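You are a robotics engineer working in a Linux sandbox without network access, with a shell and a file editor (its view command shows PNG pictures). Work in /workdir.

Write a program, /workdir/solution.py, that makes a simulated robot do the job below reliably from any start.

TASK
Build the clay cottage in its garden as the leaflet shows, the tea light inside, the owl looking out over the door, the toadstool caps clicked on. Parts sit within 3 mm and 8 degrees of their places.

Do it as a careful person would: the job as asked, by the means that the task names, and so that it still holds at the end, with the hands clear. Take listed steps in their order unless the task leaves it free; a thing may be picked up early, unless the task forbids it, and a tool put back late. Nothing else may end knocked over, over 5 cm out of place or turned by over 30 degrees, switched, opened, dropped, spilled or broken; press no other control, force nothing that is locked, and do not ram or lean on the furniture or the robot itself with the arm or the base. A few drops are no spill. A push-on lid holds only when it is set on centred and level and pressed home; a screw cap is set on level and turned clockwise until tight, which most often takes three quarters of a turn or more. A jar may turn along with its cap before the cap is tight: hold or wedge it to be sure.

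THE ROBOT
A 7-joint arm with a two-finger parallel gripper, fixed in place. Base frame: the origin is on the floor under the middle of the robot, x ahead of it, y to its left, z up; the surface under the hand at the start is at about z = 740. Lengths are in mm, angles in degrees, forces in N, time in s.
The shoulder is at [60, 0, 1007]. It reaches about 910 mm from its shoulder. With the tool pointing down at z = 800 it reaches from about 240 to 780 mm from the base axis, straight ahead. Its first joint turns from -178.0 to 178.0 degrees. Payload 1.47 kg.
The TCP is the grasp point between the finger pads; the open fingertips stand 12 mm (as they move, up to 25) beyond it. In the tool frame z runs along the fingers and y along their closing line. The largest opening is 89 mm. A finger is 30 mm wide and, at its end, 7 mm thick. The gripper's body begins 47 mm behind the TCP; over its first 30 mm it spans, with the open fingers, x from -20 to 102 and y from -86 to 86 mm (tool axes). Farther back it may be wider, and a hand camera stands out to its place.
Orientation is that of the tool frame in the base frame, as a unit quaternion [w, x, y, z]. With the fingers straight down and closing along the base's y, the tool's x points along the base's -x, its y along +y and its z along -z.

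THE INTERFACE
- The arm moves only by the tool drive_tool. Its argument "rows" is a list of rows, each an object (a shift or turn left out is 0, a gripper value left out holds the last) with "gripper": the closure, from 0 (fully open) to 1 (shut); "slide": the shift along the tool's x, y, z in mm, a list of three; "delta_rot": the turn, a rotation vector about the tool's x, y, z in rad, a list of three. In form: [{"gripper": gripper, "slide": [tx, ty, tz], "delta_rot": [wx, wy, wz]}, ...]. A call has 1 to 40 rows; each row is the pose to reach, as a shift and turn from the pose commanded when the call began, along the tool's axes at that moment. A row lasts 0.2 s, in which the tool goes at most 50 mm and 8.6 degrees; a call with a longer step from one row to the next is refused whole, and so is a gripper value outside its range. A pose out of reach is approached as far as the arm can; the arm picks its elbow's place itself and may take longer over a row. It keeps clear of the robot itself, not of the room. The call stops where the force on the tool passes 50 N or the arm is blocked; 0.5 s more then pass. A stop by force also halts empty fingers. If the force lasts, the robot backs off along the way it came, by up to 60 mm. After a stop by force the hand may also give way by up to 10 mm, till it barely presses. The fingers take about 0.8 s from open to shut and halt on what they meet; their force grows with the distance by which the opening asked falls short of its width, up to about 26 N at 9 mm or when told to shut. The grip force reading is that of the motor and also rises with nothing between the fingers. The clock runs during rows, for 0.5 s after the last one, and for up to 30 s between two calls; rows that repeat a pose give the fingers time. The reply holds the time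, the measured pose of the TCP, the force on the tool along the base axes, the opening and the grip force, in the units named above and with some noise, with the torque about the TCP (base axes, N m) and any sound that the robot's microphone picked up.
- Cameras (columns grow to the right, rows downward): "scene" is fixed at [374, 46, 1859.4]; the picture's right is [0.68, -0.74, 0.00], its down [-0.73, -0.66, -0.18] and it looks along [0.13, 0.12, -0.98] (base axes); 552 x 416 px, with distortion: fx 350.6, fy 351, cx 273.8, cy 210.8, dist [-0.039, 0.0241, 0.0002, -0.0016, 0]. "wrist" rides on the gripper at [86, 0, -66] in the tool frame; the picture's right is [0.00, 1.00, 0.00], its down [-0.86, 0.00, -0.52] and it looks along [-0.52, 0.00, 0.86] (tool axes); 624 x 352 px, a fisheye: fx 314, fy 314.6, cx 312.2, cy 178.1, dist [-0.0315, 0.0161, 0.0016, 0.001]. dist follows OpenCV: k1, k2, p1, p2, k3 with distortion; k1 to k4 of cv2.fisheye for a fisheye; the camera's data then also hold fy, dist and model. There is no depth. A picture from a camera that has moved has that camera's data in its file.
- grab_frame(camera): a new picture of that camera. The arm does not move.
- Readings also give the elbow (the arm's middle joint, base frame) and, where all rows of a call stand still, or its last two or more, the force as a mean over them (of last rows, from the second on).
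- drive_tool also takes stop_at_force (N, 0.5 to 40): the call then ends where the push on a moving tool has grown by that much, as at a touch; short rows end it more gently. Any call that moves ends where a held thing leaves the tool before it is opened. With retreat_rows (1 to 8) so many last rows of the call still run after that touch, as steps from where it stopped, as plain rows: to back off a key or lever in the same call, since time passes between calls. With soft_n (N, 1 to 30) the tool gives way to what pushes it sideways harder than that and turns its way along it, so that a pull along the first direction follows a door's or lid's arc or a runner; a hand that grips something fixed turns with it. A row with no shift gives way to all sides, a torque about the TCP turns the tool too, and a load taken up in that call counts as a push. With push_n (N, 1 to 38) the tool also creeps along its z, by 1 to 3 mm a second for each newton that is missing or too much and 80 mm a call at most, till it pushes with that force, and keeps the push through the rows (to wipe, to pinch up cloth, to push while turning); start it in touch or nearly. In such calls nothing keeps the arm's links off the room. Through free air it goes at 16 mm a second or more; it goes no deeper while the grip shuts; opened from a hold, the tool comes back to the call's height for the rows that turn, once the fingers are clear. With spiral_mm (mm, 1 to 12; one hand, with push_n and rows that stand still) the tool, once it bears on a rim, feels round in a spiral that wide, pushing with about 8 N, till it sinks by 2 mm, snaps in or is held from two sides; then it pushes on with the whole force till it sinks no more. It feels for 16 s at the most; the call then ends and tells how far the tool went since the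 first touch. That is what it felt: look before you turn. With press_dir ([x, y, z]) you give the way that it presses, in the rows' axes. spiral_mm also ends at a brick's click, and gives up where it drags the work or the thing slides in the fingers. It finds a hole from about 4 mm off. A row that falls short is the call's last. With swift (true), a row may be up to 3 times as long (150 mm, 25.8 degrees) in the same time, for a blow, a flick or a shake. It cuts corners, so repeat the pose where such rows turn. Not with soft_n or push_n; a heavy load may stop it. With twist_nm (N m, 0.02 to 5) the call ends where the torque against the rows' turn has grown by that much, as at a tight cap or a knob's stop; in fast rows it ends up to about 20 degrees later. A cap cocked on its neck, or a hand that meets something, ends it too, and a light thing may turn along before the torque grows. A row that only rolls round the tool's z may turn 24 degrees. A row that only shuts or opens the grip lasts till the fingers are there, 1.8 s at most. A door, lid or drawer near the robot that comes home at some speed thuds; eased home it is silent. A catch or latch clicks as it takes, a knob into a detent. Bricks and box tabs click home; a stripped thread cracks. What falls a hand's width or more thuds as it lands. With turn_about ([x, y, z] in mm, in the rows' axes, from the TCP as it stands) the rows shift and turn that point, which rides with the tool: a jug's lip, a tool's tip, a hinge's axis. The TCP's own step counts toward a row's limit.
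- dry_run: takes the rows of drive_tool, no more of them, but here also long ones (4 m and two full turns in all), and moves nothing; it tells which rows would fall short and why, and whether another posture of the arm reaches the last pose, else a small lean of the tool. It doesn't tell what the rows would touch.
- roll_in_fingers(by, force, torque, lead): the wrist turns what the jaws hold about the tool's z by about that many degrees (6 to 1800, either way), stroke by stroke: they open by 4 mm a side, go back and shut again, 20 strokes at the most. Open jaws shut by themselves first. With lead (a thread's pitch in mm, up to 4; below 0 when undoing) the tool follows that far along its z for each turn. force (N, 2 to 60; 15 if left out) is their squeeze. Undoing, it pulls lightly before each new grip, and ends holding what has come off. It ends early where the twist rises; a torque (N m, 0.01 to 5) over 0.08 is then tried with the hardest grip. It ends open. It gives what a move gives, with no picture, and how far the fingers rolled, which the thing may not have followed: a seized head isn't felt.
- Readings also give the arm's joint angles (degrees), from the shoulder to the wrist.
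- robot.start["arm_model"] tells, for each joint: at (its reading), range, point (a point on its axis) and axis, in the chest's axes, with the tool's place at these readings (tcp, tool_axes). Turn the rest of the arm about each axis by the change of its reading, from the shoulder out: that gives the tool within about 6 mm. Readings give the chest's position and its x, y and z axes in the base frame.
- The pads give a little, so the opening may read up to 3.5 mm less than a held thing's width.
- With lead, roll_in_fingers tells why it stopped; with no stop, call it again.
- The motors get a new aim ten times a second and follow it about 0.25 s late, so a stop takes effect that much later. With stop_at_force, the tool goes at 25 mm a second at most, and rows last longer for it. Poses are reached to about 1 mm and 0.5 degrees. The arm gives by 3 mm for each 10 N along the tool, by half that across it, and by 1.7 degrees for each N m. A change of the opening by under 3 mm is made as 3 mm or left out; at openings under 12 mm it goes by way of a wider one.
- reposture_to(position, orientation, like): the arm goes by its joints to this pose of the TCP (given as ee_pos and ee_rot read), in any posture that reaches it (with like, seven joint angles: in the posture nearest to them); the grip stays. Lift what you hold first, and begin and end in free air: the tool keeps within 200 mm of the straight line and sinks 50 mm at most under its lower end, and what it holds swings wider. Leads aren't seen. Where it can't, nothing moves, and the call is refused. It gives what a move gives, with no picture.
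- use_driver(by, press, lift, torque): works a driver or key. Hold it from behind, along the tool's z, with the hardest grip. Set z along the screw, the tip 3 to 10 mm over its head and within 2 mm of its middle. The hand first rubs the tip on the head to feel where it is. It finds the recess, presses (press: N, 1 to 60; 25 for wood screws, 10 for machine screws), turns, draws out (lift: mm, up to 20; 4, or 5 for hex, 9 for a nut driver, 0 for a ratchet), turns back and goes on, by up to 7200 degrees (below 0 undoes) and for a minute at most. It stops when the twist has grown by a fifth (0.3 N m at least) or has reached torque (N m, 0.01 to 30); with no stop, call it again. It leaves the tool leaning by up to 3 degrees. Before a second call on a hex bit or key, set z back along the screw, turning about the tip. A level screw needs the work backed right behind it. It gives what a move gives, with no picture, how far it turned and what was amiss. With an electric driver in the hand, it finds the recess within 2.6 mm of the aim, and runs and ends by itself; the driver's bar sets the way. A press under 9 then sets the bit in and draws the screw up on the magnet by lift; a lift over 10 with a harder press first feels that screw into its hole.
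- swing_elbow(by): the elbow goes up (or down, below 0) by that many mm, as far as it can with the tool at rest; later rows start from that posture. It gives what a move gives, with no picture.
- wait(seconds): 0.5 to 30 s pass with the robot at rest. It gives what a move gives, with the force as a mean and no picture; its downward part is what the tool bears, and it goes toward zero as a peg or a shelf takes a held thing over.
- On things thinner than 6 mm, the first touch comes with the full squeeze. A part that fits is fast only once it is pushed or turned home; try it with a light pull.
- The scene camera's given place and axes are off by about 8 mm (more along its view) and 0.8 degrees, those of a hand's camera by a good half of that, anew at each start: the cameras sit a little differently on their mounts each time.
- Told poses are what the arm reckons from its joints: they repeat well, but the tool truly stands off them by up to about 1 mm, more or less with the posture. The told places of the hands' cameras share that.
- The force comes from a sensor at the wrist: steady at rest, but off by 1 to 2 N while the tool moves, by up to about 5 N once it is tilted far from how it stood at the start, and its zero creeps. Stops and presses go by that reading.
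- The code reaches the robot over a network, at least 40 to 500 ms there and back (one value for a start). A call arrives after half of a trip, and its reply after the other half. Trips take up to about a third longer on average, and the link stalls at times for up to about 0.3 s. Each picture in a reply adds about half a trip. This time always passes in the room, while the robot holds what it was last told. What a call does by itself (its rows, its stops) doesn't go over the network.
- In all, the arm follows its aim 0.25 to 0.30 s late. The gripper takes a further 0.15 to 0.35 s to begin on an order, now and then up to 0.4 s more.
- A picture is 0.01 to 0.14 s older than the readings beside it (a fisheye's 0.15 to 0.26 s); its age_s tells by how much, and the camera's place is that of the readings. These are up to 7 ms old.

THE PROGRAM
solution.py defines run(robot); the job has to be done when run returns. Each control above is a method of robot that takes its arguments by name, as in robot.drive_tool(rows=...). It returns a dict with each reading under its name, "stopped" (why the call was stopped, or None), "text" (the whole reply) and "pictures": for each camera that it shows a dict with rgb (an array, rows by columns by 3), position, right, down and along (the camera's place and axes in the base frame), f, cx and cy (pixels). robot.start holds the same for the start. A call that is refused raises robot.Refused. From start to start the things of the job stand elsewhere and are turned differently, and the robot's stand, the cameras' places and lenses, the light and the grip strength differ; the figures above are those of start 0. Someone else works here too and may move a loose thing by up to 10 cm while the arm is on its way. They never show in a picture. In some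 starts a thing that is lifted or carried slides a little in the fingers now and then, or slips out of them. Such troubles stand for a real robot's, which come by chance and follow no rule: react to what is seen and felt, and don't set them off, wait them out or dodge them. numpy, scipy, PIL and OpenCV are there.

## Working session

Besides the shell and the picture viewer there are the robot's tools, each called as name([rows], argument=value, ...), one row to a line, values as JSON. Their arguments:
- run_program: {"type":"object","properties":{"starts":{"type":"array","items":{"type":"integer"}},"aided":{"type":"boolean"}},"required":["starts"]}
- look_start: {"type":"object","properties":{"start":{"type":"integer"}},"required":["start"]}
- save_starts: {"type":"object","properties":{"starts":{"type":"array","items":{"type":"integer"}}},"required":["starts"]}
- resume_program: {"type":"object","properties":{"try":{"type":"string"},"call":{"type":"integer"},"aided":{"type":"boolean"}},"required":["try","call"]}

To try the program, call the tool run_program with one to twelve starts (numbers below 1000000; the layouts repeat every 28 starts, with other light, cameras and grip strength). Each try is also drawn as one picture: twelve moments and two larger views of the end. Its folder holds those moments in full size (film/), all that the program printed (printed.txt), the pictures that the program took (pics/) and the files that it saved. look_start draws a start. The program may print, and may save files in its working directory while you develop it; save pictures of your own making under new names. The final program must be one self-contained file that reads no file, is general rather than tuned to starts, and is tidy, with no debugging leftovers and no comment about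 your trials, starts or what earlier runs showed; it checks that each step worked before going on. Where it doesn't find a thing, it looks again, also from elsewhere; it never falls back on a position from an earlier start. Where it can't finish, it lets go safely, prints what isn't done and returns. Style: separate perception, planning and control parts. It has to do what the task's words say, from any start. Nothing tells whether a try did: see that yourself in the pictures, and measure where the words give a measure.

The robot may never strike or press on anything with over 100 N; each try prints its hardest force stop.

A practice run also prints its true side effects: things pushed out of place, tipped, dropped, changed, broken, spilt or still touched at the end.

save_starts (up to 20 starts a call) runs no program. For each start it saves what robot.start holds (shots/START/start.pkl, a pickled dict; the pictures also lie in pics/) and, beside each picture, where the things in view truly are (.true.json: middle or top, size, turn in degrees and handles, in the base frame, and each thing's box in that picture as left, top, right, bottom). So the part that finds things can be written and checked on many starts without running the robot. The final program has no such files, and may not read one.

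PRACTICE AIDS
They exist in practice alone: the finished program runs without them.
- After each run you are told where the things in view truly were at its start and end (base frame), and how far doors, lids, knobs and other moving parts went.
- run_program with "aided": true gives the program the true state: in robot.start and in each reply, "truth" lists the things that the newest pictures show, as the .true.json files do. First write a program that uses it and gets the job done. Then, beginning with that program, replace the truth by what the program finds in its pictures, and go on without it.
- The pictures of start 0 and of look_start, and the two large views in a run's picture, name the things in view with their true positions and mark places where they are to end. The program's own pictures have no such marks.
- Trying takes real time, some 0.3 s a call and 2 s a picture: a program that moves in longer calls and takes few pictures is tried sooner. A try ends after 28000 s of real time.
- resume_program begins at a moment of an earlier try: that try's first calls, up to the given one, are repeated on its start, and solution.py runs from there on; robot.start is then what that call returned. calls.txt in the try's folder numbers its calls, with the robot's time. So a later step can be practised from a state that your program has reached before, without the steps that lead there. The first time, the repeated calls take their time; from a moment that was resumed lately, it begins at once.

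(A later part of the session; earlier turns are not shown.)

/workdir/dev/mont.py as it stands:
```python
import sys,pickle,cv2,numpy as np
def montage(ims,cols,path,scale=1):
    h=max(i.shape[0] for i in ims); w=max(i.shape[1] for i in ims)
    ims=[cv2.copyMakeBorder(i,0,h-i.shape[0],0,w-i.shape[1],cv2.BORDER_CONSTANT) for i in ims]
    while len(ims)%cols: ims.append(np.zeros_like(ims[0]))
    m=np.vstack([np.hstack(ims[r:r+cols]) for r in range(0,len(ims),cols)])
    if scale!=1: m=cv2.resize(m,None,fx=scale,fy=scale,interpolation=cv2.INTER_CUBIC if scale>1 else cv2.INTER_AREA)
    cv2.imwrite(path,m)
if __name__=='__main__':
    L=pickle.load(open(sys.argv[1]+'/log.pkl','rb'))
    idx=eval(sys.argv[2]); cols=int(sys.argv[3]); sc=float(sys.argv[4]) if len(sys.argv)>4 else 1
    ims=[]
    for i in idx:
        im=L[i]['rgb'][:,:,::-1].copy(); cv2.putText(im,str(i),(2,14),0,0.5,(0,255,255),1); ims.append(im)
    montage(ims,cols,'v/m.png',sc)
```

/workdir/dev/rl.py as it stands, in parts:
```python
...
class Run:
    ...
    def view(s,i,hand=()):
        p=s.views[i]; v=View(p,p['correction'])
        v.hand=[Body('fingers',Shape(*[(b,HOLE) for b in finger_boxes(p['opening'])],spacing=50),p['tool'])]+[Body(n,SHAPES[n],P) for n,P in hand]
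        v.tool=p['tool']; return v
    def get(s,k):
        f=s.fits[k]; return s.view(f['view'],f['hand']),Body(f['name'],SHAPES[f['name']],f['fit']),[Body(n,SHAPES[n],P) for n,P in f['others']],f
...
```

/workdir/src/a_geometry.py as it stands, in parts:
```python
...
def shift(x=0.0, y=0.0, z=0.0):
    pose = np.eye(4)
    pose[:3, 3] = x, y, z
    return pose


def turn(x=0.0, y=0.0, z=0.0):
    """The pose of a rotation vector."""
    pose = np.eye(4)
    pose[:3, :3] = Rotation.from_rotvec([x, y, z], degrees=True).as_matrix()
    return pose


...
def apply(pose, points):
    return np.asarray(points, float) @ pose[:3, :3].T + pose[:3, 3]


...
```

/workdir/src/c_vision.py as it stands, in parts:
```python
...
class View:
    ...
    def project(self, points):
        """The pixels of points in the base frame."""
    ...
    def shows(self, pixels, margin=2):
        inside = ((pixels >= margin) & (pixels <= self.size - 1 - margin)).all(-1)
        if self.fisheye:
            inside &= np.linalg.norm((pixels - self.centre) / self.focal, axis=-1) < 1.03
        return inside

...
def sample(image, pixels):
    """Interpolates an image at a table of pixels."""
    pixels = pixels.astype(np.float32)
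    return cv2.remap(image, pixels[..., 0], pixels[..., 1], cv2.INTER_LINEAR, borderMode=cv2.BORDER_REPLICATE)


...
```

```bash
cd /workdir && cat src/f_control.py
```

```text
# ======================================================================================
# Control: the arm, the camera, and the work itself.
# ======================================================================================


class Trouble(Exception):
    """Something did not go as planned."""


class Arm:
    """Moves the tool to poses in the base frame and keeps the latest readings.

    Rows count from the commanded pose, which is never told: it is reckoned here as aim.
    """

    LAG = np.array([0.8, 0.8, 0.8, 0.33, 0.33, 0.33])

    def __init__(self, robot):
        self.robot = robot
        self._read(robot.start)
        self.aim = self.pose

    def _read(self, reply):
        self.pose = shift(*reply["ee_pos"])
        self.pose[:3, :3] = Rotation.from_quat(np.roll(reply["ee_rot"], -1)).as_matrix()
        self.opening, self.force = reply["opening"], np.array(reply["force"], float)
        self.wrist_angle, self.stopped, self.text = reply["joint angles"][6], reply["stopped"], reply["text"]

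    def _reckon(self, poses):
        aim = poses[-1]
        if self.stopped:
            aim = min(poses, key=lambda pose: np.linalg.norm(difference(pose, self.pose)))
            way = unit(poses[-1][:3, 3] - poses[len(poses) // 2 - 1][:3, 3])
            aim = shift(*way * (way @ (self.pose - aim)[:3, 3])) @ aim
        lag = difference(aim, self.pose)
        self.aim = aim @ step(lag - np.clip(lag * (0.9, 0.9, 0.9, 1, 1, 1), -self.LAG, self.LAG))

    def drive(self, poses, opening=None, **options):
        """Runs one row for each pose; tells whether nothing stopped them."""
        for first in range(0, len(poses), 40):
            rows = []
            for pose in poses[first:first + 40]:
                delta = difference(self.aim, pose)
                rows.append({"slide": delta[:3].tolist(), "delta_rot": np.radians(delta[3:]).tolist()})
                if opening is not None:
                    rows[-1]["gripper"] = float(np.clip(1 - opening / 89, 0, 1))
            self._read(self.robot.drive_tool(rows=rows, **options))
            self._reckon([self.aim] + poses[first:first + 40])
            if self.stopped:
                return False
        return True

    def follow(self, path, speed=40.0, opening=None, **options):
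        poses = timed([self.aim] + list(path), speed)
        return self.drive(poses + poses[-1:] * 2, opening, **options)

    def lift(self, height, speed):
        return self.follow(rise(self.aim, self.aim[2, 3] + height)[1:], speed)

    def sink(self, goal, point, speed, force):
        """Feels its way straight down until a point that rides with the tool is where it would be at goal."""
        x, y, z = apply(goal, point) - self.pose[:3, :3] @ point - self.aim[:3, 3]
        heights = np.r_[0, np.linspace(0, z, int(abs(z) / speed) + 2), z]
        return self.drive([shift(x, y, height) @ self.aim for height in heights], stop_at_force=force)

    def set_opening(self, opening):
        self.drive([self.aim] * 2, opening)


class Camera:
    """The camera on the hand, with what has been learnt about its mount and its colours."""

    def __init__(self, robot, arm):
        self.robot, self.arm = robot, arm
        self.mount = inverse(arm.pose) @ View(robot.start["pictures"]["wrist"]).told
        self.correction, self.table = np.eye(4), tone_of(TABLE_COLOUR)

    def view(self):
        view = View(self.robot.grab_frame(camera="wrist")["pictures"]["wrist"], self.correction)
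        self.arm.pose = view.told @ inverse(self.mount)
        fingers = Shape(*[(part, HOLE) for part in finger_boxes(self.arm.opening)], spacing=50)
        view.hand = [Body("fingers", fingers, self.arm.pose)]
        return view

    def maps(self, views):
        return [ColourMap(view, self.table) for view in views]


class Builder:
    """Finds the kit and puts it together."""

    def __init__(self, robot):
        self.arm = Arm(robot)
        self.camera = Camera(robot, self.arm)
        self.plate = self.rack = None
        self.standing = []
        self.held = None

    @property
    def bodies(self):
        return [body for thing in self.standing for body in thing.with_riders()]

    def others(self, *apart):
        return [body for body in self.bodies if body not in apart]

    def host(self, seat):
        return next(body for body in self.plate.with_riders() if body.name == seat.host)

    def remove(self, part):
        for group in [self.standing] + [body.riders for body in self.bodies]:
            if part in group:
                group.remove(part)

    # ---- moving about

    def travel(self, goal, opening=None):
        points = hand_points(round(max(self.arm.opening, opening or 0)))
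        if self.held:
            points = np.vstack([points, apply(self.held.pose, self.held.shape.points)])
        legs = plan_route(self.arm.aim, self.arm.wrist_angle, goal, Terrain(self.bodies), points)
        if legs is None:
            raise Trouble("there is no clear way")
        for leg, new_opening in zip(legs, (None, opening, opening)):
            if np.abs(difference(leg[0], leg[-1])).max() > 0.5 or len(leg) > 2:
                if not self.arm.follow(leg[1:], opening=new_opening):
                    raise Trouble(f"the arm was stopped: {self.arm.stopped}")

    def look_at(self, point, distance, like=None, opening=None):
        like = self.arm.aim if like is None else like
        points = hand_points(round(max(self.arm.opening, opening or 0)))
        pose = plan_look(point, distance, like, self.camera.mount, Terrain(self.bodies), points)
        if pose is None:
            raise Trouble("there is no place to look from")
        self.travel(pose, opening)
        return self.camera.view()

    # ---- finding things

    def survey(self):
        views = []
        for azimuth in (90, 60, 30, 0, -30, -60):
            self.travel(from_polar(azimuth, 520, 1130, 0, -31, 0), FULL_OPENING)
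            views.append(self.camera.view())
        self.plate = search("plate", self.camera.maps(views), [], most=2)[0].body
        self.camera.table = table_tone(views, self.plate)
        self.standing = [self.plate, search_leaflet(self.camera.maps(views), [self.plate])[0].body]
        self.calibrate(views)
        maps = self.camera.maps(views)
        self.standing = [self.plate, search_leaflet(maps, [self.plate])[0].body]
        self.rack = search("rack", maps, self.bodies)[0].body
        self.rack.riders = [Body(name, SHAPES[name], self.rack.pose @ shift(0, slot * RACK_PITCH, RACK_FLOOR))
                            for name, slot in RACKED]
        self.standing.append(self.rack)
        for name in dict.fromkeys(LOOSE):
            found = search(name, maps, self.bodies)
            note(name, [round(float(s.score), 2) for s in found])
            self.standing += [sighting.body for sighting in found[:LOOSE.count(name)]]

    def calibrate(self, survey):
        views = []
        for twist, lean in ((-130, 0), (-65, -25), (0, 0), (65, -25), (130, 0)):
            like = from_polar(azimuth_of(self.plate.middle), 0, 0, 0, 0, twist) @ turn(y=-lean)
            views.append(self.look_at(self.plate.pose[:3, 3], 270, like))
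        self.camera.correction, pose = calibrate_camera(views + survey, self.plate)
        self.plate.move_to(pose)
        note("calibration", difference(np.eye(4), self.camera.correction), pose[:3, 3], yaw_of(pose))

    def refit(self, body, view, sigmas, spans=None, frame=None):
        fit = fit_body([view], body, self.others(body), sigmas, spans, frame)
        frame = body.pose if frame is None else frame
        note("refit", body.name, difference(frame, fit.pose @ inverse(body.pose) @ frame), round(fit.score, 2), fit.count)
        return fit

    # ---- handling parts

    def take(self, part, transfer):
        grip = transfer.grip
        part.move_to(transfer.source)
        opening = grip.opening(TAKING_GAP)
        view = self.look_at(part.middle, 130 + part.shape.radius, part.pose @ grip.tool, max(opening, 50))
        turning = 0 if SYMMETRY[part.name] == ROUND else 8
        if part in self.rack.riders:
            self.rack.move_to(self.refit(self.rack, view, (20, 20, 0.05, 0.02, 0.02, 10), (5, 5, 0, 0, 0, 3)).pose)
            fit = self.refit(part, view, (0.5, 0.2, 0.02, 0.02, 0.02, 0.05))
        else:
            fit = self.refit(part, view, (20, 20, 0.05, 0.02, 0.02, 10 if turning else 0), (6, 6, 0, 0, 0, turning))
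        if fit.score < 0.3:
            raise Trouble(f"the {part.name} is not where it was")
        part.move_to(fit.pose)
        tool = part.pose @ grip.tool
        self.remove(part)
        self.travel(raised(tool, grip.depth + 5), opening)
        if not self.arm.sink(tool, np.zeros(3), 3.0, 4):
            raise Trouble(f"the fingers met something at the {part.name}")
        before = self.arm.pose
        self.arm.set_opening(0)
        note("gripped", self.arm.opening, grip.width, self.arm.force, difference(tool, before), difference(tool, self.arm.pose))
        if abs(self.arm.opening - grip.width) > 3.5:
            self.arm.set_opening(opening)
            self.arm.lift(grip.depth + 5, 8.0)
            self.standing.append(part)
            raise Trouble(f"the {part.name} is not between the fingers")
        self.refit(part, self.camera.view(), (1, 0.5, 0.3, 0.1, 0.3, 0.05), frame=self.arm.pose)
        offset = difference(self.arm.pose, tool) * (1, 0, 1, 0, 1, 0)
        self.held = part.at(step(offset) @ inverse(grip.tool))
        self.arm.lift(12, 4.0)

    def put(self, seat, transfer):
        host = self.host(seat)
        relative = inverse(host.pose) @ transfer.target
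        self.travel(raised(transfer.target, seat.depth + HOVER) @ inverse(self.held.pose))
        view = self.camera.view()
        part = self.held.at(self.arm.pose @ self.held.pose)
        part.move_to(self.refit(part, view, (1, 0.5, 0.3, 0.1, 0.3, 0.05), frame=self.arm.pose).pose)
        view.hand.append(part)
        self.plate.move_to(self.refit(self.plate, view, (2, 2, 0.2, 0.02, 0.02, 1), (2, 2, 0, 0, 0, 0)).pose)
        if host is not self.plate:
            host.move_to(self.refit(host, view, (1, 1, 0.05, 0.02, 0.02, 0.5), (2, 2, 0, 0, 0, 0)).pose)
        self.lower(host.pose @ relative, seat.depth)
        if seat.name == "cap":
            self.arm.drive([self.arm.aim] * 8, push_n=25)
            note("pressed", self.arm.text, difference(host.pose @ relative, self.arm.pose @ self.held.pose))
        part.move_to(self.arm.pose @ self.held.pose)
        self.arm.set_opening(transfer.grip.opening(RELEASE_GAP))
        self.held = None
        self.arm.lift(transfer.grip.depth + 5, 8.0)
        part.move_to(host.pose @ relative)
        host.riders.append(part)
        view = self.look_at(part.middle, 130 + part.shape.radius, opening=max(self.arm.opening, 50))
        self.plate.move_to(self.refit(self.plate, view, (2, 2, 0.2, 0.02, 0.02, 1), (2, 2, 0, 0, 0, 0)).pose)
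        turning = SYMMETRY[part.name] != ROUND
        self.refit(part, view, (2, 2, 2, 1, 1, 3 * turning), (2, 2, 0, 0, 0, 0))
        part.move_to(self.refit(part, view, (0.3, 0.3, 0.02, 0.02, 0.02, 0.2 * turning)).pose)

    def lower(self, seat, depth):
        hunt, height = Hunt(self.held.shape), depth + 1.0
        foot = self.held.pose[:3, 3]
        for _ in range(25):
            offset = hunt.likeliest()
            goal = seat @ offset @ inverse(self.held.pose)
            self.arm.follow([raised(goal, height + 2)], 3.0)
            self.arm.sink(raised(goal, -3), foot, 1.0, 3)
            reached = inverse(seat) @ self.arm.pose @ self.held.pose
            note("lower", difference(np.eye(4), offset)[[0, 1, 5]], difference(np.eye(4), reached), self.arm.force, (self.arm.stopped or "")[:17])
            if reached[2, 3] < 3.0:
                return
            if reached[2, 3] < height - 6:
                hunt = Hunt(self.held.shape)
            height = reached[2, 3]
            hunt.missed_at(reached)
        raise Trouble("the part does not go in")

    def build(self):
        self.survey()
        for seats_left in map(list, STEPS):
            while seats_left:
                part = next(body for body in self.others(*self.plate.with_riders()) if body.name == seats_left[0].name)
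                targets = [self.host(seat).pose @ seat.pose for seat in seats_left]
                transfer = plan_transfer(part, targets, seats_left[0].depth, Terrain(self.others(part)))
                seat = seats_left.pop(np.argmin([np.linalg.norm((t - transfer.target)[:3, 3]) for t in targets]))
                note("==", part.name, round(transfer.cost, 1), transfer.grip.width, round(180 - tilt_of(transfer.grip.tool)))
                try:
                    self.take(part, transfer)
                except Trouble as trouble:
                    note(trouble)
                    seats_left.append(seat)
                    views = [self.look_at(part.middle, 330, opening=FULL_OPENING)]
                    found = search(part.name, self.camera.maps(views), self.others(part))
                    note([round(float(s.score), 2) for s in found])
                    part.move_to(found[0].body.pose)
                    continue
                self.put(seat, transfer)


def run(robot):
    Builder(robot).build()
```

```bash
cd /workdir && cat dev/rl.py dev/lib.py dev/t_plan.py dev/base2.py dev/q7.py && ls runs runs/010_start7 shots/7 && cat runs/010_start7/notes.txt | cut -c1-220 | head -150
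```

```text
exec(open('/workdir/dev/lib.py').read())
class Run:
    def __init__(s,d):
        s.L=pickle.load(open(f'/workdir/runs/{d}/log.pkl','rb')); s.fits=s.L['fits']; s.views=s.L['views']; s.moves=s.L['moves']
    def view(s,i,hand=()):
        p=s.views[i]; v=View(p,p['correction'])
        v.hand=[Body('fingers',Shape(*[(b,HOLE) for b in finger_boxes(p['opening'])],spacing=50),p['tool'])]+[Body(n,SHAPES[n],P) for n,P in hand]
        v.tool=p['tool']; return v
    def get(s,k):
        f=s.fits[k]; return s.view(f['view'],f['hand']),Body(f['name'],SHAPES[f['name']],f['fit']),[Body(n,SHAPES[n],P) for n,P in f['others']],f
    def at(s,call,name=None):
        return [k for k,f in enumerate(s.fits) if s.views[f['view']]['call']==call and name in(None,f['name'])]
    def show(s,ks,cols=4,scale=2,path='v/m.png',pad=20):
        ims=[]
        for k in ks:
            v,b,o,f=s.get(k); im=overlay(v,[b],o,scale=scale,pad=pad); cv2.putText(im,'%d %.2f'%(s.views[f['view']]['call'],f['score']),(2,14),0,0.5,(0,255,0),1); ims.append(im)
        montage(ims,cols,'/workdir/'+path)
def pose_of(o):
    P=shift(*o['ee_pos']); P[:3,:3]=Rotation.from_quat(np.roll(o['ee_rot'],-1)).as_matrix(); return P
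import pickle,sys,time,json,glob
sys.path.insert(0,'/workdir/dev')
from mont import montage
for _f in sorted(glob.glob('/workdir/src/*.py')): exec(compile(open(_f).read(),_f,'exec'))
np.set_printoptions(precision=2,suppress=True,linewidth=170)
NAMES={'garden plate':'plate','electric tea light':'tea light','cottage door':'door','doorway gable':'doorway gable','cottage side wall':'side wall','window gable':'window gable','cottage roof':'roof','chimney':'chimney','chimney pot':'chimney pot','little owl':'owl','large fir tier':'large tier','medium fir tier':'medium tier','small fir tier':'small tier','picket fence':'fence'}
def true_body(t):
    n=NAMES[t['name']]; P=shift(t['centre'][0],t['centre'][1],t['foot_top_z'][0])@turn(z=t['yaw'])
    if 'gable' in n: P=P@shift(y=-2.4)
    return Body(n,SHAPES[n],P)
def overlay(v,bodies,others=(),scale=3,pad=12,gamma=0.8):
    E=[Edges(v,b,[o for o in list(bodies)+list(others) if o is not b],5,b.pose,most=3000) for b in bodies]
    px=np.vstack([e.pixels for e in E])
    if not len(px): return np.zeros((10,10,3),np.uint8)
    lo=np.maximum(px.min(0)-pad,0).astype(int); hi=np.minimum(px.max(0)+pad,v.size).astype(int)
    im=(255*(v.rgb[lo[1]:hi[1],lo[0]:hi[0],::-1]/255)**gamma).astype(np.uint8)
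    im=cv2.resize(im,None,fx=scale,fy=scale,interpolation=cv2.INTER_CUBIC)
    for e,b in zip(E,bodies):
        if not len(e): continue
        er,st=e.match(e.offset_at(b.pose),1.0)
        for p,a,s in zip(e.pixels,er,st):
            c=(0,255,255) if abs(a)<0.8 and s>0.4 else (255,0,255)
            cv2.circle(im,tuple((((p-lo+0.5)*scale-0.5)*16).astype(int)),14,c,-1,cv2.LINE_AA,4)
    return im
exec(open('/workdir/dev/lib.py').read())
def layout(s):
    T={}
    for f in glob.glob(f'/workdir/shots/{s}/**/*.true.json',recursive=True):
        d=json.load(open(f)); d=d if isinstance(d,list) else d.get('things',d)
        for t in d: T[(t['name'],tuple(t['centre']))]=t
    B=[true_body(t) for t in T.values() if t['name'] in NAMES]
    return B
if __name__=='__main__':
  for s in eval(sys.argv[1]):
    B=layout(s); out=[]; t=time.time()
    host={'plate':[b for b in B if b.name=='plate'][0]}
    if len(B)!=16: print('  missing',16-len(B))
    for name,h,seats in STEPS:
        free=[host[h].pose@x for x in seats] if h in host else []
        for part in [b for b in B if b.name==name]:
            if not free: continue
            T=Terrain([b for b in B if b is not part]); tr=plan_transfer(part,free,T)
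            r=np.linalg.norm(part.pose[:2,3]-SHOULDER[:2])
            if tr is None: out.append(f'{name}:NONE r{r:.0f}'); tgt=free[0]
            else:
                tgt=tr.target
                if tr.cost>3.9: out.append(f'{name}:{tr.cost:.0f}(l{180-tilt_of(tr.grip.tool):.0f} w{tr.grip.width:.0f} r{r:.0f})')
            k=np.argmin([np.linalg.norm(f[:3,3]-tgt[:3,3]) for f in free]); tgt=free.pop(k)
            B.remove(part); host[name]=part.at(tgt); B.append(host[name])
    print(s,'%.0fs'%(time.time()-t),'; '.join(out),flush=True)

JP=np.array([[60,0,0],[60,0,0],[60,0,293],[112.5,0,293],[35,0,635.5],[35,0,635.5],[-41,0,732.5]],float)+[0,0,1007]
JA=np.array([[0,0,1],[0,1,0]]*3+[[0,0,1]],float)
TCP0=np.array([-41,0,882.3+1007]); R0=np.diag([-1.,-1,1])
LIM=np.array([[-175,175],[-116,118],[-175,175],[-3,181],[-175,175],[-95,178],[-175,175]],float)
def fk(q):
    R=np.eye(3); t=np.zeros(3); P=[];A=[]
    for j in range(7):
        P.append(R@JP[j]+t); A.append(R@JA[j])
        c,s=np.cos(np.radians(q[j])),np.sin(np.radians(q[j]))
        r=np.array([[c,-s,0],[s,c,0],[0,0,1]]) if j%2==0 else np.array([[c,0,s],[0,1,0],[-s,0,c]])
        t=t+R@(JP[j]-r@JP[j]); R=R@r
    return R@TCP0+t,R@R0,np.array(P),np.array(A)
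def wrap(a): return (a+180)%360-180
def ik(p,R):
    w=p-246.8*R[:,2]; az=np.degrees(np.arctan2(w[1],w[0]-60)); yaw=np.degrees(np.arctan2(-R[0,1],R[1,1]))
    q=np.array([az,20,0,80,0,80,wrap(az-yaw-180)]); free=[0,1,3,4,5,6]
    for _ in range(40):
        t,Q,P,A=fk(q); e=np.r_[p-t,200*Rot.from_matrix(R@Q.T).as_rotvec()]
        if np.abs(e).max()<0.05:
            q[6]=wrap(q[6]); ok=np.linalg.norm(P[4]-P[0])<638 and np.all(q>LIM[:,0]+4) and np.all(q<LIM[:,1]-4)
            return q if ok else None
        J=np.vstack([np.cross(A,t-P).T,200*A.T])[:,free]
        d=np.degrees(np.linalg.solve(J.T@J+25*np.eye(6),J.T@e)); q[free]+=d*min(1,25/np.abs(d).max())
    return None
class Arm2(Arm):
    def rows(s,poses,g=None,still=2,**kw):
        poses=list(poses)+[poses[-1]]*still
        for i in range(0,len(poses),40):
            rows=[dict(slide=list(s.R.T@(p-s.p)),delta_rot=list(Rot.from_matrix(s.R.T@R).as_rotvec())) for p,R in poses[i:i+40]]
            if g is not None:
                for r in rows: r['gripper']=g
            o=s.upd(s.r.drive_tool(rows=rows,**kw))
        return o
    def go(s,p,R,zs=None):
        p=np.array(p,float); q1=ik(p,R)
        if q1 is None: print('no ik',np.round(p)); return False
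        if zs is not None and s.p[2]<zs: s.move([s.p[0],s.p[1],zs])
        top=np.array([p[0],p[1],max(p[2],zs or 0)]); q2=ik(top,R)
        if q2 is None: print('no ik top',np.round(p)); return False
        try: s.upd(s.r.reposture_to(position=list(top),orientation=Rq(R),like=list(q2)))
        except s.r.Refused as e: print('refused',e); return False
        s.move(p,R); s.rows([(p,R)],still=2)
        return True
    def look(s,target,yaw,lean,dist,name='',zs=None,off=0):
        R=toolR(yaw,lean); c=np.array(target,float)-dist*(R@Ry(-off)@CAMA)
        if s.go(c-R@CAMP,R,zs): 
            pic=s.snap(name); pic['joints']=s.last['joint angles']; return pic
exec(open('/workdir/dev/rl.py').read())
R=Run(sys.argv[1])
print(pickle.load(open('shots/7/start.pkl','rb'))['arm_model']) if len(sys.argv)>3 else 0
last=0
for c,n,k,o in R.moves:
    j=np.array(o['joint angles']); P=pose_of(o)
    if abs(j[2]-last)>float(sys.argv[2]): print(c,len(k['rows']),'r%.0f z%.0f tw%.0f lean%.0f'%(np.hypot(*(P[:2,3]-SHOULDER[:2])),P[2,3],Posture(P[None]).twist[0],180-tilt_of(P)),j,o['elbow'],Posture(P[None]).links[0,0].round())
    last=j[2]
runs:
002_start1
004_start1
005_start20
006_start12
006_start20
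006_start5
006_start7
007_start7
008_start7
009_start7
010_start7
011_start7

runs/010_start7:
calls.txt
film
film.png
log.pkl
notes.txt
pics
printed.txt
solution.py

shots/7:
pics
start.pkl
[29] calibration [ 2.24  2.21 -5.63 -0.14 -0.26 -0.26] [478.51 276.1  739.99] -153.1792248218935
[29] roof [0.89]
[29] large tier [0.85, 0.41, 0.34, 0.32, 0.27, 0.2]
[29] medium tier [0.9, 0.36, 0.36, 0.35, 0.31, 0.2]
[29] small tier [0.82, 0.36, 0.35, 0.35, 0.31, 0.24]
[29] tea light [0.77, 0.32, 0.3, 0.21, 0.21, 0.09]
[29] fence [0.7, 0.69, 0.22, 0.09, 0.05, 0.05]
[29] cap [0.8, 0.79]
[29] owl [0.77, 0.35, 0.33, 0.32, 0.19, 0.12]
[29] chimney pot [0.73, 0.3, 0.26, 0.17, 0.13, 0.0]
[29] chimney [0.62, 0.37, 0.32, 0.31, 0.3, 0.28]
[29] == tea light 0.0 37 0
[32] refit tea light [ 0.37 -0.13  0.    0.   -0.   -0.  ] 0.92 151
[36] gripped 36.3 37 [-0.1  0.   0.2] [0.03 0.42 0.12 0.11 0.02 0.3 ] [-0.14  0.27  0.12  0.11  0.02  0.3 ]
[37] refit tea light [-0.53  0.18 -0.11 -0.   -0.16  0.  ] 0.79 130
[42] refit tea light [-0.8   0.28 -0.03  0.01 -0.07  0.  ] 0.73 130
[42] refit plate [ 0.16  0.19  0.25  0.   -0.   -0.05] 0.95 743
[44] lower [0. 0. 0.] [-0.34  0.62 -0.14  0.05  0.19 -0.06] [0.  0.  0.3] stopped in row 20
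[49] refit plate [-0.4  -0.11 -0.1   0.01 -0.    0.  ] 0.92 1233
[49] refit tea light [ 0.23  0.7   0.96  0.17 -0.25  0.  ] 0.93 113
[49] refit tea light [ 0.47  0.52  0.   -0.    0.    0.  ] 0.92 116
[52] refit plate [ 0.22 -0.19 -0.04  0.01 -0.01  0.09] 0.94 859
[52] refit tea light [-0.12 -0.17  0.15  0.    0.   -0.01] 0.97 117
[55] refit plate [-0.13 -0.01  0.03 -0.   -0.01  0.07] 0.9 1024
[55] refit tea light [-0.35  0.14  0.13 -0.   -0.   -0.03] 0.82 100
[58] refit plate [-0.08  0.12  0.23  0.   -0.    0.04] 0.94 1115
[58] refit tea light [ 0.09  0.41  0.17  0.   -0.   -0.06] 0.92 125
[61] refit plate [ 0.48 -0.03  0.03  0.   -0.    0.1 ] 0.97 726
[61] refit tea light [ 0.49 -0.01  0.14 -0.   -0.    0.01] 0.98 100
[64] refit plate [ 0.52 -0.08 -0.    0.01 -0.    0.02] 0.88 616
[64] refit tea light [ 0.42 -0.25  0.15 -0.   -0.    0.01] 0.94 125
[67] refit plate [ 0.12 -0.55  0.19  0.01  0.    0.09] 0.93 971
[67] refit tea light [-0.15 -0.63  0.14  0.    0.   -0.01] 0.95 100
[67] == door 3.2 13 0
[71] refit rack [ 0.13  0.9   0.01  0.   -0.   -0.02] 0.63 381
[71] refit door [-0.01  0.13  0.   -0.    0.    0.  ] 0.87 120
[75] gripped 12.9 13 [0.2 0.1 0.4] [-0.01  0.08  0.08 -0.11 -0.07  0.22] [ 0.05  0.16 -0.02 -0.15 -0.18  0.22]
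[76] refit door [-0.07  0.3  -0.1  -0.01  0.04  0.  ] 0.79 61
[81] refit door [-0.1   0.17 -0.07 -0.    0.04  0.  ] 0.93 61
[81] refit plate [ 0.14  0.13  0.2   0.   -0.    0.01] 0.94 516
[83] lower [0. 0. 0.] [-0.42 -0.05 -0.37  0.1   0.16 -0.08] [-0.2 -0.1  0.7] stopped in row 20
[88] refit plate [ 0.03 -0.08 -0.01  0.    0.   -0.04] 0.94 1109
[88] refit door [0.16 0.26 0.57 0.28 0.18 0.03] 0.9 99
[88] refit door [ 0.02  0.01  0.    0.    0.   -0.01] 0.86 97
[91] refit plate [-0.07 -0.18  0.05  0.01 -0.01  0.12] 0.93 926
[91] refit door [-0.43 -0.32  0.    0.   -0.    0.28] 0.89 105
[94] refit plate [-0.31  0.23 -0.21  0.01 -0.01  0.11] 0.93 1326
[94] refit door [-0.37  0.17  0.02 -0.   -0.   -0.03] 1.0 66
[97] refit plate [-0.31 -0.28  0.04 -0.   -0.    0.09] 0.95 1177
[97] refit door [ 0.12  0.02  0.   -0.   -0.   -0.21] 0.88 107
[100] refit plate [ 0.21 -0.04  0.13  0.01 -0.    0.09] 0.96 1018
[100] refit door [ 0.35 -0.1   0.05  0.    0.    0.04] 1.0 66
[103] refit plate [ 0.34 -0.02 -0.05  0.01 -0.    0.03] 0.9 907
[103] refit door [ 0.49 -0.52  0.08  0.    0.    0.23] 0.86 118
[106] refit plate [ 0.03 -0.61  0.38  0.01  0.01  0.15] 0.97 931
[106] refit door [-0.16 -0.83  0.06 -0.   -0.    0.32] 0.79 66
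[106] == doorway gable 0.2 9 0
[109] refit rack [ 0.44 -1.21 -0.   -0.    0.   -0.02] 0.57 469
[109] refit doorway gable [-0.28  0.75 -0.   -0.01 -0.   -0.02] 0.47 190
[113] gripped 9.2 9 [0.1 0.1 0.5] [-0.    0.59  0.63 -0.02 -0.11  0.07] [-0.    0.59  0.43 -0.02 -0.11  0.07]
[114] refit doorway gable [ 0.1   0.54  0.01  0.02 -0.03  0.  ] 0.78 120
[119] refit doorway gable [ 0.14  0.32  0.03  0.03 -0.05  0.  ] 0.8 120
[119] refit plate [-0.16 -0.18 -0.   -0.    0.    0.06] 0.96 638
[122] lower [0. 0. 0.] [-0.42  0.32 -0.2  -0.15  0.12 -0.09] [0.5 0.4 0.5] stopped in row 23
[127] refit plate [-0.1   0.2  -0.08 -0.    0.   -0.04] 0.97 655
[127] refit doorway gable [ 0.42  0.06 -0.14 -0.13  0.11  0.13] 0.86 176
[127] refit doorway gable [ 0.27  0.23  0.   -0.    0.    0.03] 0.89 177
[130] refit plate [ 0.23 -0.39  0.13  0.   -0.01  0.07] 0.87 959
[130] refit doorway gable [ 0.05 -0.59 -0.05  0.   -0.    0.03] 0.76 239
[133] refit plate [ 0.21  0.04 -0.23  0.   -0.    0.12] 0.96 1428
[133] refit doorway gable [ 0.08 -0.06 -0.05  0.   -0.    0.01] 0.92 194
[136] refit plate [ 0.1  -0.24  0.12 -0.   -0.    0.04] 0.88 1188
[136] refit doorway gable [0.42 0.06 0.04 0.   0.   0.08] 0.9 277
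[139] refit plate [ 0.77 -0.05 -0.11  0.   -0.    0.09] 0.97 1220
[139] refit doorway gable [ 1.    0.02  0.   -0.    0.   -0.05] 0.85 208
[142] refit plate [ 0.39  0.46 -0.07  0.01  0.   -0.07] 0.85 833
[142] refit doorway gable [ 0.54 -0.17 -0.13 -0.    0.   -0.11] 0.77 314
[145] refit plate [ 0.26 -0.51 -0.01  0.01  0.    0.1 ] 0.97 1095
[145] refit doorway gable [ 0.42 -0.97  0.01  0.   -0.   -0.08] 0.72 250
[145] == window gable 0.2 9 0
[148] refit rack [-0.16  0.55  0.01  0.   -0.   -0.  ] 0.88 559
[148] refit window gable [-0.11  0.25 -0.   -0.   -0.    0.01] 0.69 178
[152] gripped 9.2 9 [0.1 0.  0.3] [-0.09 -0.26 -0.23 -0.03 -0.    0.19] [-0.15 -0.34 -0.43 -0.03 -0.    0.19]
[153] refit window gable [-0.32  0.22  0.01 -0.01 -0.    0.  ] 0.66 109
[158] refit window gable [-0.33  0.18  0.01 -0.   -0.01 -0.  ] 0.56 109
[158] refit plate [ 0.4  -0.09 -0.05  0.   -0.    0.03] 0.88 389
[160] lower [0. 0. 0.] [ 1.12 -0.34  0.34  0.18 -0.64  0.02] [ 0.6  0.7 -1.6] stopped in row 16
[165] refit plate [-0.06 -0.29 -0.11  0.    0.   -0.05] 0.9 518
[165] refit window gable [-0.25 -0.05  0.32  0.25  0.2  -0.12] 0.84 184
[165] refit window gable [-0.04 -0.35  0.    0.   -0.   -0.12] 0.89 180
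[168] refit plate [ 0.04  0.06 -0.18  0.   -0.    0.03] 0.74 569
[168] refit window gable [ 0.3   0.42  0.02 -0.    0.   -0.06] 0.7 257
[171] refit plate [ 0.11  0.37 -0.04 -0.   -0.    0.07] 0.78 949
[171] refit window gable [ 0.24 -0.16 -0.01  0.    0.    0.28] 0.82 208
[174] refit plate [-0.02  0.28  0.2   0.   -0.01  0.05] 0.76 868
[174] refit window gable [-0.22 -0.55  0.04 -0.   -0.    0.4 ] 0.69 242
[178] refit plate [ 0.39  0.22 -0.    0.   -0.    0.1 ] 0.71 712
[178] refit window gable [-0.29 -0.08 -0.   -0.    0.    0.28] 0.62 191
[182] refit plate [-0.26  0.28 -0.08  0.    0.    0.03] 0.84 406
[182] refit window gable [0.12 0.36 0.   0.   0.   0.77] 0.46 248
[185] refit plate [-0.18 -0.08 -0.02  0.    0.    0.06] 0.78 505
[185] refit window gable [ 0.45  0.7   0.03 -0.   -0.    0.12] 0.68 215
[185] == side wall 0.8 9 3
[190] refit rack [-0.19  0.2   0.03  0.01 -0.    0.04] 0.61 679
[190] refit side wall [-0.28  0.04 -0.   -0.   -0.   -0.  ] 0.89 95
[194] gripped 9.2 9 [-0.2  0.1  0.2] [ 0.6   0.35 -0.23  0.03  0.16 -0.14] [ 0.67  0.43 -0.43  0.03  0.16 -0.14]
[195] refit side wall [ 0.23  0.23  0.07  0.01 -0.11  0.  ] 0.39 106
[200] refit side wall [ 0.24  0.25  0.01 -0.02 -0.11  0.01] 0.72 93
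[200] refit plate [ 0.02  0.33  0.19  0.   -0.    0.1 ] 0.86 1106
[204] lower [0. 0. 0.] [-0.66 -0.04  0.08 -0.    0.04  0.07] [0.7 0.1 0.2] stopped in row 12
[209] refit plate [-0.02 -0.01  0.07  0.   -0.   -0.01] 0.82 932
[209] refit side wall [ 0.31 -0.04 -0.57  0.02  0.01  0.02] 0.99 75
[209] refit side wall [-0.04 -0.05 -0.    0.   -0.    0.01] 0.99 75
[213] refit plate [ 0.15 -0.37 -0.11  0.   -0.   -0.04] 0.62 284
[213] refit side wall [-0.26 -0.07 -0.06 -0.    0.   -0.03] 0.9 122
[217] refit plate [ 0.02  0.04 -0.16 -0.    0.    0.01] 0.8 830
[217] refit side wall [-0.08  0.01 -0.03  0.   -0.    0.04] 0.93 81
[221] refit plate [-0.14 -0.31 -0.04  0.   -0.   -0.04] 0.83 970
[221] refit side wall [ 0.01 -0.05 -0.01  0.    0.    0.28] 0.87 126
[225] refit plate [ 0.38 -0.53 -0.06  0.   -0.   -0.02] 0.77 621
[225] refit side wall [-0.41 -0.65 -0.07 -0.    0.   -0.02] 0.94 127
[229] refit plate [ 0.19 -0.06  0.08  0.    0.   -0.1 ] 0.77 363
[229] refit side wall [-0.49 -0.52 -0.02  0.   -0.   -0.03] 1.0 72
[233] refit plate [-0.05 -0.58  0.03  0.    0.    0.02] 0.75 793
[233] refit side wall [-1.1  -0.01 -0.03 -0.   -0.    0.09] 0.98 114
[233] == side wall 0.8 9 3
[238] refit rack [ 0.22 -0.24  0.03  0.01  0.    0.08] 0.63 719
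[238] refit side wall [-0.31  0.19 -0.   -0.   -0.   -0.  ] 0.82 95
[242] gripped 9.2 9 [0.  0.2 0. ] [ 0.3   0.45 -0.36  0.03  0.16  0.2 ] [ 0.35  0.67 -0.46 -0.12  0.08  0.19]
[243] refit side wall [-0.11  0.3  -0.02 -0.    0.01  0.  ] 0.23 110
[248] refit side wall [-0.11  0.25 -0.    0.01  0.01  0.  ] 0.69 97
[248] refit plate [ 0.02 -0.09 -0.03 -0.   -0.   -0.05] 0.79 1030
[252] lower [0. 0. 0.] [ 0.11  0.42  0.06 -0.16  0.05 -0.02] [-0.2 -0.4  0.6] stopped in row 13
[257] refit plate [-0.07 -0.07 -0.13 -0.   -0.    0.03] 0.78 825
[257] refit side wall [ 0.94 -0.06 -0.48  0.04  0.14 -0.  ] 0.99 78
[257] refit side wall [ 0.03 -0.1  -0.    0.    0.   -0.  ] 0.96 76
[260] refit plate [-0.25 -0.22  0.09  0.   -0.01  0.07] 0.77 759
[260] refit side wall [ 0.65  0.2  -0.01 -0.    0.   -0.11] 0.86 123
[263] refit plate [ 0.04  0.34 -0.14  0.    0.   -0.  ] 0.88 596
[263] refit side wall [ 1.06  0.03 -0.02 -0.    0.    0.05] 0.95 80
[266] refit plate [ 0.16 -0.16 -0.04  0.    0.   -0.02] 0.78 742
[266] refit side wall [ 0.74 -0.28 -0.03  0.    0.    0.15] 0.97 125
[270] refit plate [ 0.36 -0.05 -0.03  0.    0.   -0.03] 0.83 954
[270] refit side wall [ 0.59 -0.58 -0.04  0.    0.    0.06] 0.99 77
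[274] refit plate [ 0.26  0.1  -0.02  0.    0.   -0.02] 0.81 379
[274] refit side wall [ 0.44 -0.56 -0.04  0.   -0.    0.12] 0.94 68
[277] refit plate [ 0.02 -0.48  0.07  0.    0.    0.03] 0.81 1000
[277] refit side wall [-0.   -0.14 -0.03  0.    0.    0.05] 0.98 82
[277] == roof 0.2 15.6 0
[280] refit roof [-0.03  0.59  0.02  0.   -0.   -0.01] 0.65 702
```

View /workdir/start0/pics/000_scene.png

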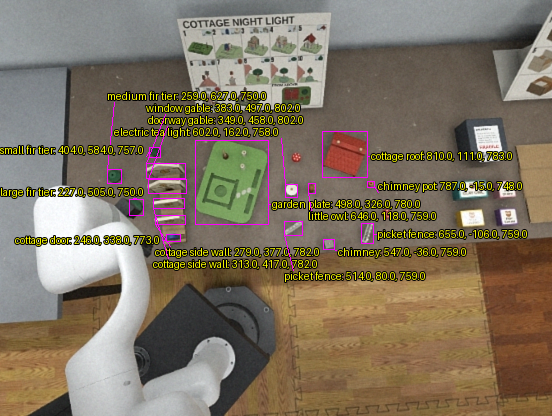

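```bash
cd /workdir && cat runs/010_start7/notes.txt | cut -c1-260 | tail -n +150 | grep -v "refit plate" | awk '/==|gripped|lower|pressed|Trace|Error|Trouble|cpu/ {print}' ; cat runs/010_start7/printed.txt | tail -20; tail -5 runs/010_start7/calls.txt | cut -c1-200; ls shots/7/pics; python3 -c "
import json
d=json.load(open('shots/7/pics/000_scene.true.json'));print(d if not isinstance(d,list) else d[:3])" | cut -c1-1500
```

```text
[284] gripped 16.1 15.6 [-0.5  0.1 -0.1] [-0.27 -0.02  0.6   0.05 -0.25  0.09] [-0.27 -0.02  0.6   0.05 -0.25  0.09]
[292] lower [0. 0. 0.] [ 0.17 -0.31 -0.34 -0.03 -0.12 -0.02] [-0.1 -0.1 -0.1] stopped in row 19
[315] == owl 1.2 21.4 0
[323] gripped 21.6 21.4 [-0.2 -0.2  0.1] [ 0.25  1.03 -0.   -0.31 -0.19  0.19] [ 0.25  1.03 -0.3  -0.31 -0.19  0.19]
[331] lower [0. 0. 0.] [-0.65  0.02  0.13  0.07 -0.08  0.05] [-0.2 -0.3  0.5] stopped in row 19
[354] == chimney 1.0 26 8
[361] gripped 25.5 26 [ 0.2 -0.4  0.5] [ 0.81 -0.42 -0.06 -0.05  0.1   0.19] [ 0.81 -0.52 -0.26 -0.03  0.1  -0.15]
[369] lower [0. 0. 0.] [-0.08 -0.22  0.43  0.01 -0.03 -0.2 ] [ 0.2 -0.5  0.8] stopped in row 16
[392] == chimney pot 3.0 15.8 0
[399] gripped 16.1 15.8 [0.  0.  0.1] [-0.26 -0.09  0.03 -0.11 -0.02 -0.14] [-0.13 -0.15 -0.07  0.    0.   -0.14]
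[407] lower [0. 0. 0.] [-0.51 -0.46  1.16  0.01  0.08 -0.04] [-0.2  0.   0.4] stopped in row 16
[430] == large tier 1.4 54 8
[438] gripped 52.0 54 [-0.2  0.4  0.2] [-0.02  0.51  0.73 -0.04 -0.11 -0.26] [ 0.04  0.51  0.41 -0.04 -0.11 -0.26]
[447] lower [0. 0. 0.] [-0.11 -0.06 -0.26 -0.31  0.09  0.22] [ 0.1 -0.3  0.3] stopped in row 19
[472] == medium tier 2.1 44 8
[480] gripped 43.7 44 [0.1 0.  0.4] [ 0.16 -0.36  0.21  0.04  0.13  0.03] [ 0.25 -0.28 -0.08  0.04  0.13  0.03]
[488] lower [0. 0. 0.] [-0.38 -0.52 -0.07 -0.07  0.17 -0.01] [-0.1 -0.4  1. ] stopped in row 39
[513] == small tier 1.4 32 0
[521] gripped 31.3 32 [ 0.2 -0.3  0.2] [ 0.7  -0.23  0.33 -0.    0.    0.02] [ 0.6  -0.13  0.13 -0.    0.    0.02]
[529] lower [0. 0. 0.] [ 0.29  0.14 -0.26 -0.05 -0.01  0.23] [0.3 0.  0.2] stopped in row 18
[553] == fence 2.2 57.2 8
[560] gripped 57.3 57.2 [-0.1  0.1  0.2] [ 0.13 -0.09 -0.37 -0.18 -0.02  0.07] [ 0.16 -0.12 -0.78 -0.05  0.07  0.06]
[568] lower [0. 0. 0.] [ 0.28 -0.41 -0.25  0.04  0.2  -0.05] [-0.2 -0.1  0.7] stopped in row 18
[594] == fence 3.3 57.2 8
[601] gripped 57.3 57.2 [-0.1  0.4  0.3] [ 0.07 -0.21 -0.61 -0.02 -0.    0.22] [ 0.1  -0.15 -0.92 -0.02 -0.    0.22]
[609] lower [0. 0. 0.] [-0.81  0.16  6.17  0.11  0.06 -0.27] [0.8 0.6 0.2] stopped in row 11
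[611] lower [0. 0. 0.] [-0.92  0.41 -0.03  0.15  0.22 -0.26] [0.7 0.5 0.6] stopped in row 14
[638] == cap 1.3 29.6 0
[646] gripped 29.7 29.6 [ 0.3 -0.2  0.2] [-0.35  0.36 -0.17 -0.41  0.03 -0.06] [-0.27  0.31 -0.27 -0.41  0.03 -0.06]
[654] lower [0. 0. 0.] [-0.07  0.15  0.73 -0.08  0.03  0.03] [ 0.  -0.3  1. ] stopped in row 14
[655] pressed time_s: 1578.3
[681] == cap 13.9 29.6 0
[689] gripped 28.8 29.6 [ 0.1 -0.3  0.7] [-0.16  0.08  0.31  0.12 -0.11 -0.11] [-0.17  0.18  0.11  0.12 -0.11 -0.11]
[698] Traceback (most recent call last):
    self.lower(host.pose @ relative, seat.depth)
  File "solution.py", line 1359, in lower
[698] cpu 76 s
ce=force)
           ~~~~~~~~~~^^^^^^^^^^^^^^^^^^^^^^^^^^^^^^^^^^^^^^^^^^^^^^^^^^^^^^^^^^^^^^^^^^^^^^^^^^^^^
  File "solution.py", line 1164, in drive
    self._read(self.robot.drive_tool(rows=rows, **options))
               ~~~~~~~~~~~~~~~~~~~~~^^^^^^^^^^^^^^^^^^^^^^
  File "solution.py", line 1410, in call
    o = f(**k); _STATE["calls"] += 1
           ~~~~~~~~~~~~^^
Refused: row 1 steps farther than a row can; nothing moved

694 1665.5 s drive_tool
695 1665.9 s grab_frame
696 1668.6 s drive_tool
697 1672.7 s drive_tool
698 1673.9 s drive_tool
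000_scene.json
000_scene.png
000_scene.true.json
000_wrist.json
000_wrist.png
000_wrist.true.json
{'time_s': 0.0, 'things': [{'name': 'garden plate', 'centre': [478.0, 277.0, 780.0], 'size': [250.0, 184.0, 80.0], 'yaw': -153.0, 'tilt': 0, 'foot_top_z': [740.0, 820.0], 'box': [218, 180, 300, 275]}, {'name': 'electric tea light', 'centre': [397.0, 61.0, 758.0], 'size': [37.0, 37.0, 36.0], 'yaw': -124.0, 'tilt': 0, 'foot_top_z': [740.0, 776.0], 'box': [289, 292, 304, 307]}, {'name': 'cottage door', 'centre': [199.0, 263.0, 773.0], 'size': [28.0, 13.0, 54.0], 'yaw': -38.0, 'tilt': 0, 'foot_top_z': [746.0, 800.0], 'box': [184, 297, 198, 305]}, {'name': 'doorway gable', 'centre': [295.0, 388.0, 802.0], 'size': [100.0, 14.0, 112.0], 'yaw': -38.0, 'tilt': 0, 'foot_top_z': [746.0, 858.0], 'box': [163, 236, 203, 251]}, {'name': 'cottage side wall', 'centre': [230.0, 304.0, 782.0], 'size': [74.0, 9.0, 72.0], 'yaw': -38.0, 'tilt': 0, 'foot_top_z': [746.0, 818.0], 'box': [172, 275, 203, 287]}, {'name': 'window gable', 'centre': [327.0, 430.0, 802.0], 'size': [100.0, 14.0, 112.0], 'yaw': -38.0, 'tilt': 0, 'foot_top_z': [746.0, 858.0], 'box': [161, 217, 202, 234]}, {'name': 'cottage side wall', 'centre': [262.0, 345.0, 782.0], 'size': [74.0, 9.0, 72.0], 'yaw': -38.0, 'tilt': 0, 'foot_top_z': [746.0, 818.0], 'box': [170, 256, 202, 269]}, {'name': 'cottage roof', 'centre': [714.0, 171.0, 783.0], 'size': [124.0, 109.0, 86.0], 'yaw': -65.0, 'tilt': 0, 'foot_top_z': [740.0, 826.0], 'box': [316, 167, 368, 217]}, {'name': 'chimney', 'centre': [782.0, -99.0, 759.0], 'size': [26.0, 26.0, 39.0], 
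```

View /workdir/runs/010_start7/film.png

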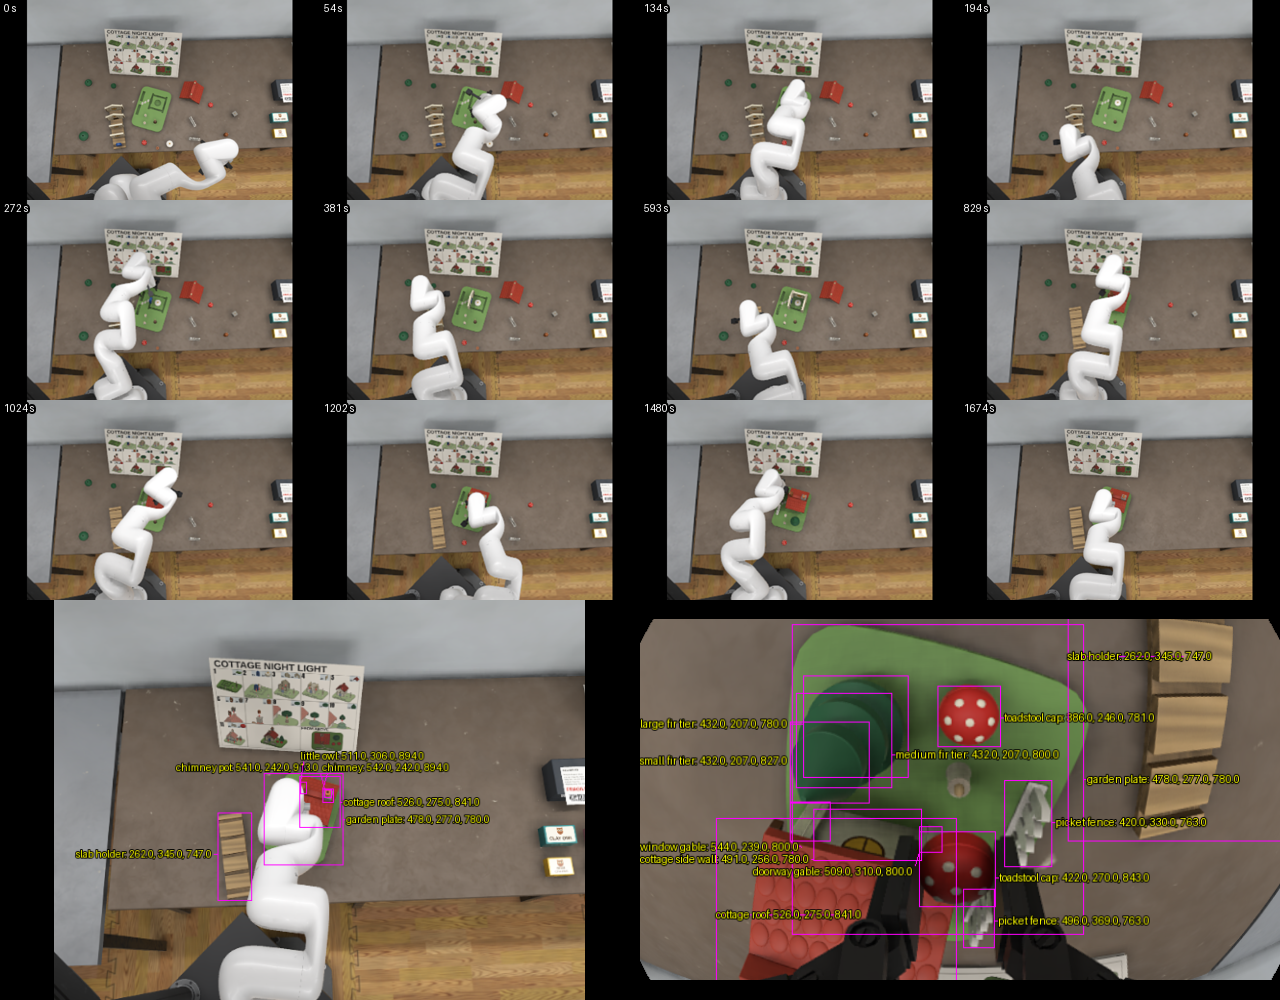

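```bash
cd /workdir && ls v runs/002_start1 runs/002_start1/pics runs/004_start1 | head -120
```

```text
runs/002_start1:
pics

runs/002_start1/pics:
000_scene.json
000_scene.png
000_wrist.json
000_wrist.png

runs/004_start1:
calls.txt
film
film.png
log.pkl
pics
printed.txt
solution.py

v:
all0.png
all1.png
all2.png
f12.png
f20.png
f5.png
f7.png
m.png
m2.png
s.png
s0.png
s1.png
```

```bash
cd /workdir && cat > dev/leaf.py <<'E'
exec(open('/workdir/dev/rl.py').read())
R=Run('010_start7')
v,b,o,f=R.get(len(R.fits)-1)
lf=[x for x in o if x.name=='leaflet'][0]
best=[]
for i in range(len(R.views)):
    V=R.view(i)
    g=np.mgrid[297:0:-0.4,-210:210:0.4]
    P=apply(lf.pose@shift(z=3)@turn(x=-30),np.stack([g[1],0*g[1],g[0]],-1))
    px=V.project(P[::20,::20]); sh=V.shows(px).mean()
    best.append((sh/np.linalg.norm(V.eye-lf.middle),i))
best.sort(reverse=True)
ims=[]
for _,i in best[:2]:
    V=R.view(i); ims.append(sample(V.rgb,V.project(P))[...,::-1].clip(0,255).astype(np.uint8))
cv2.imwrite('v/m.png',np.vstack(ims))
E
python3 dev/leaf.py
```

```text
(no output)
```

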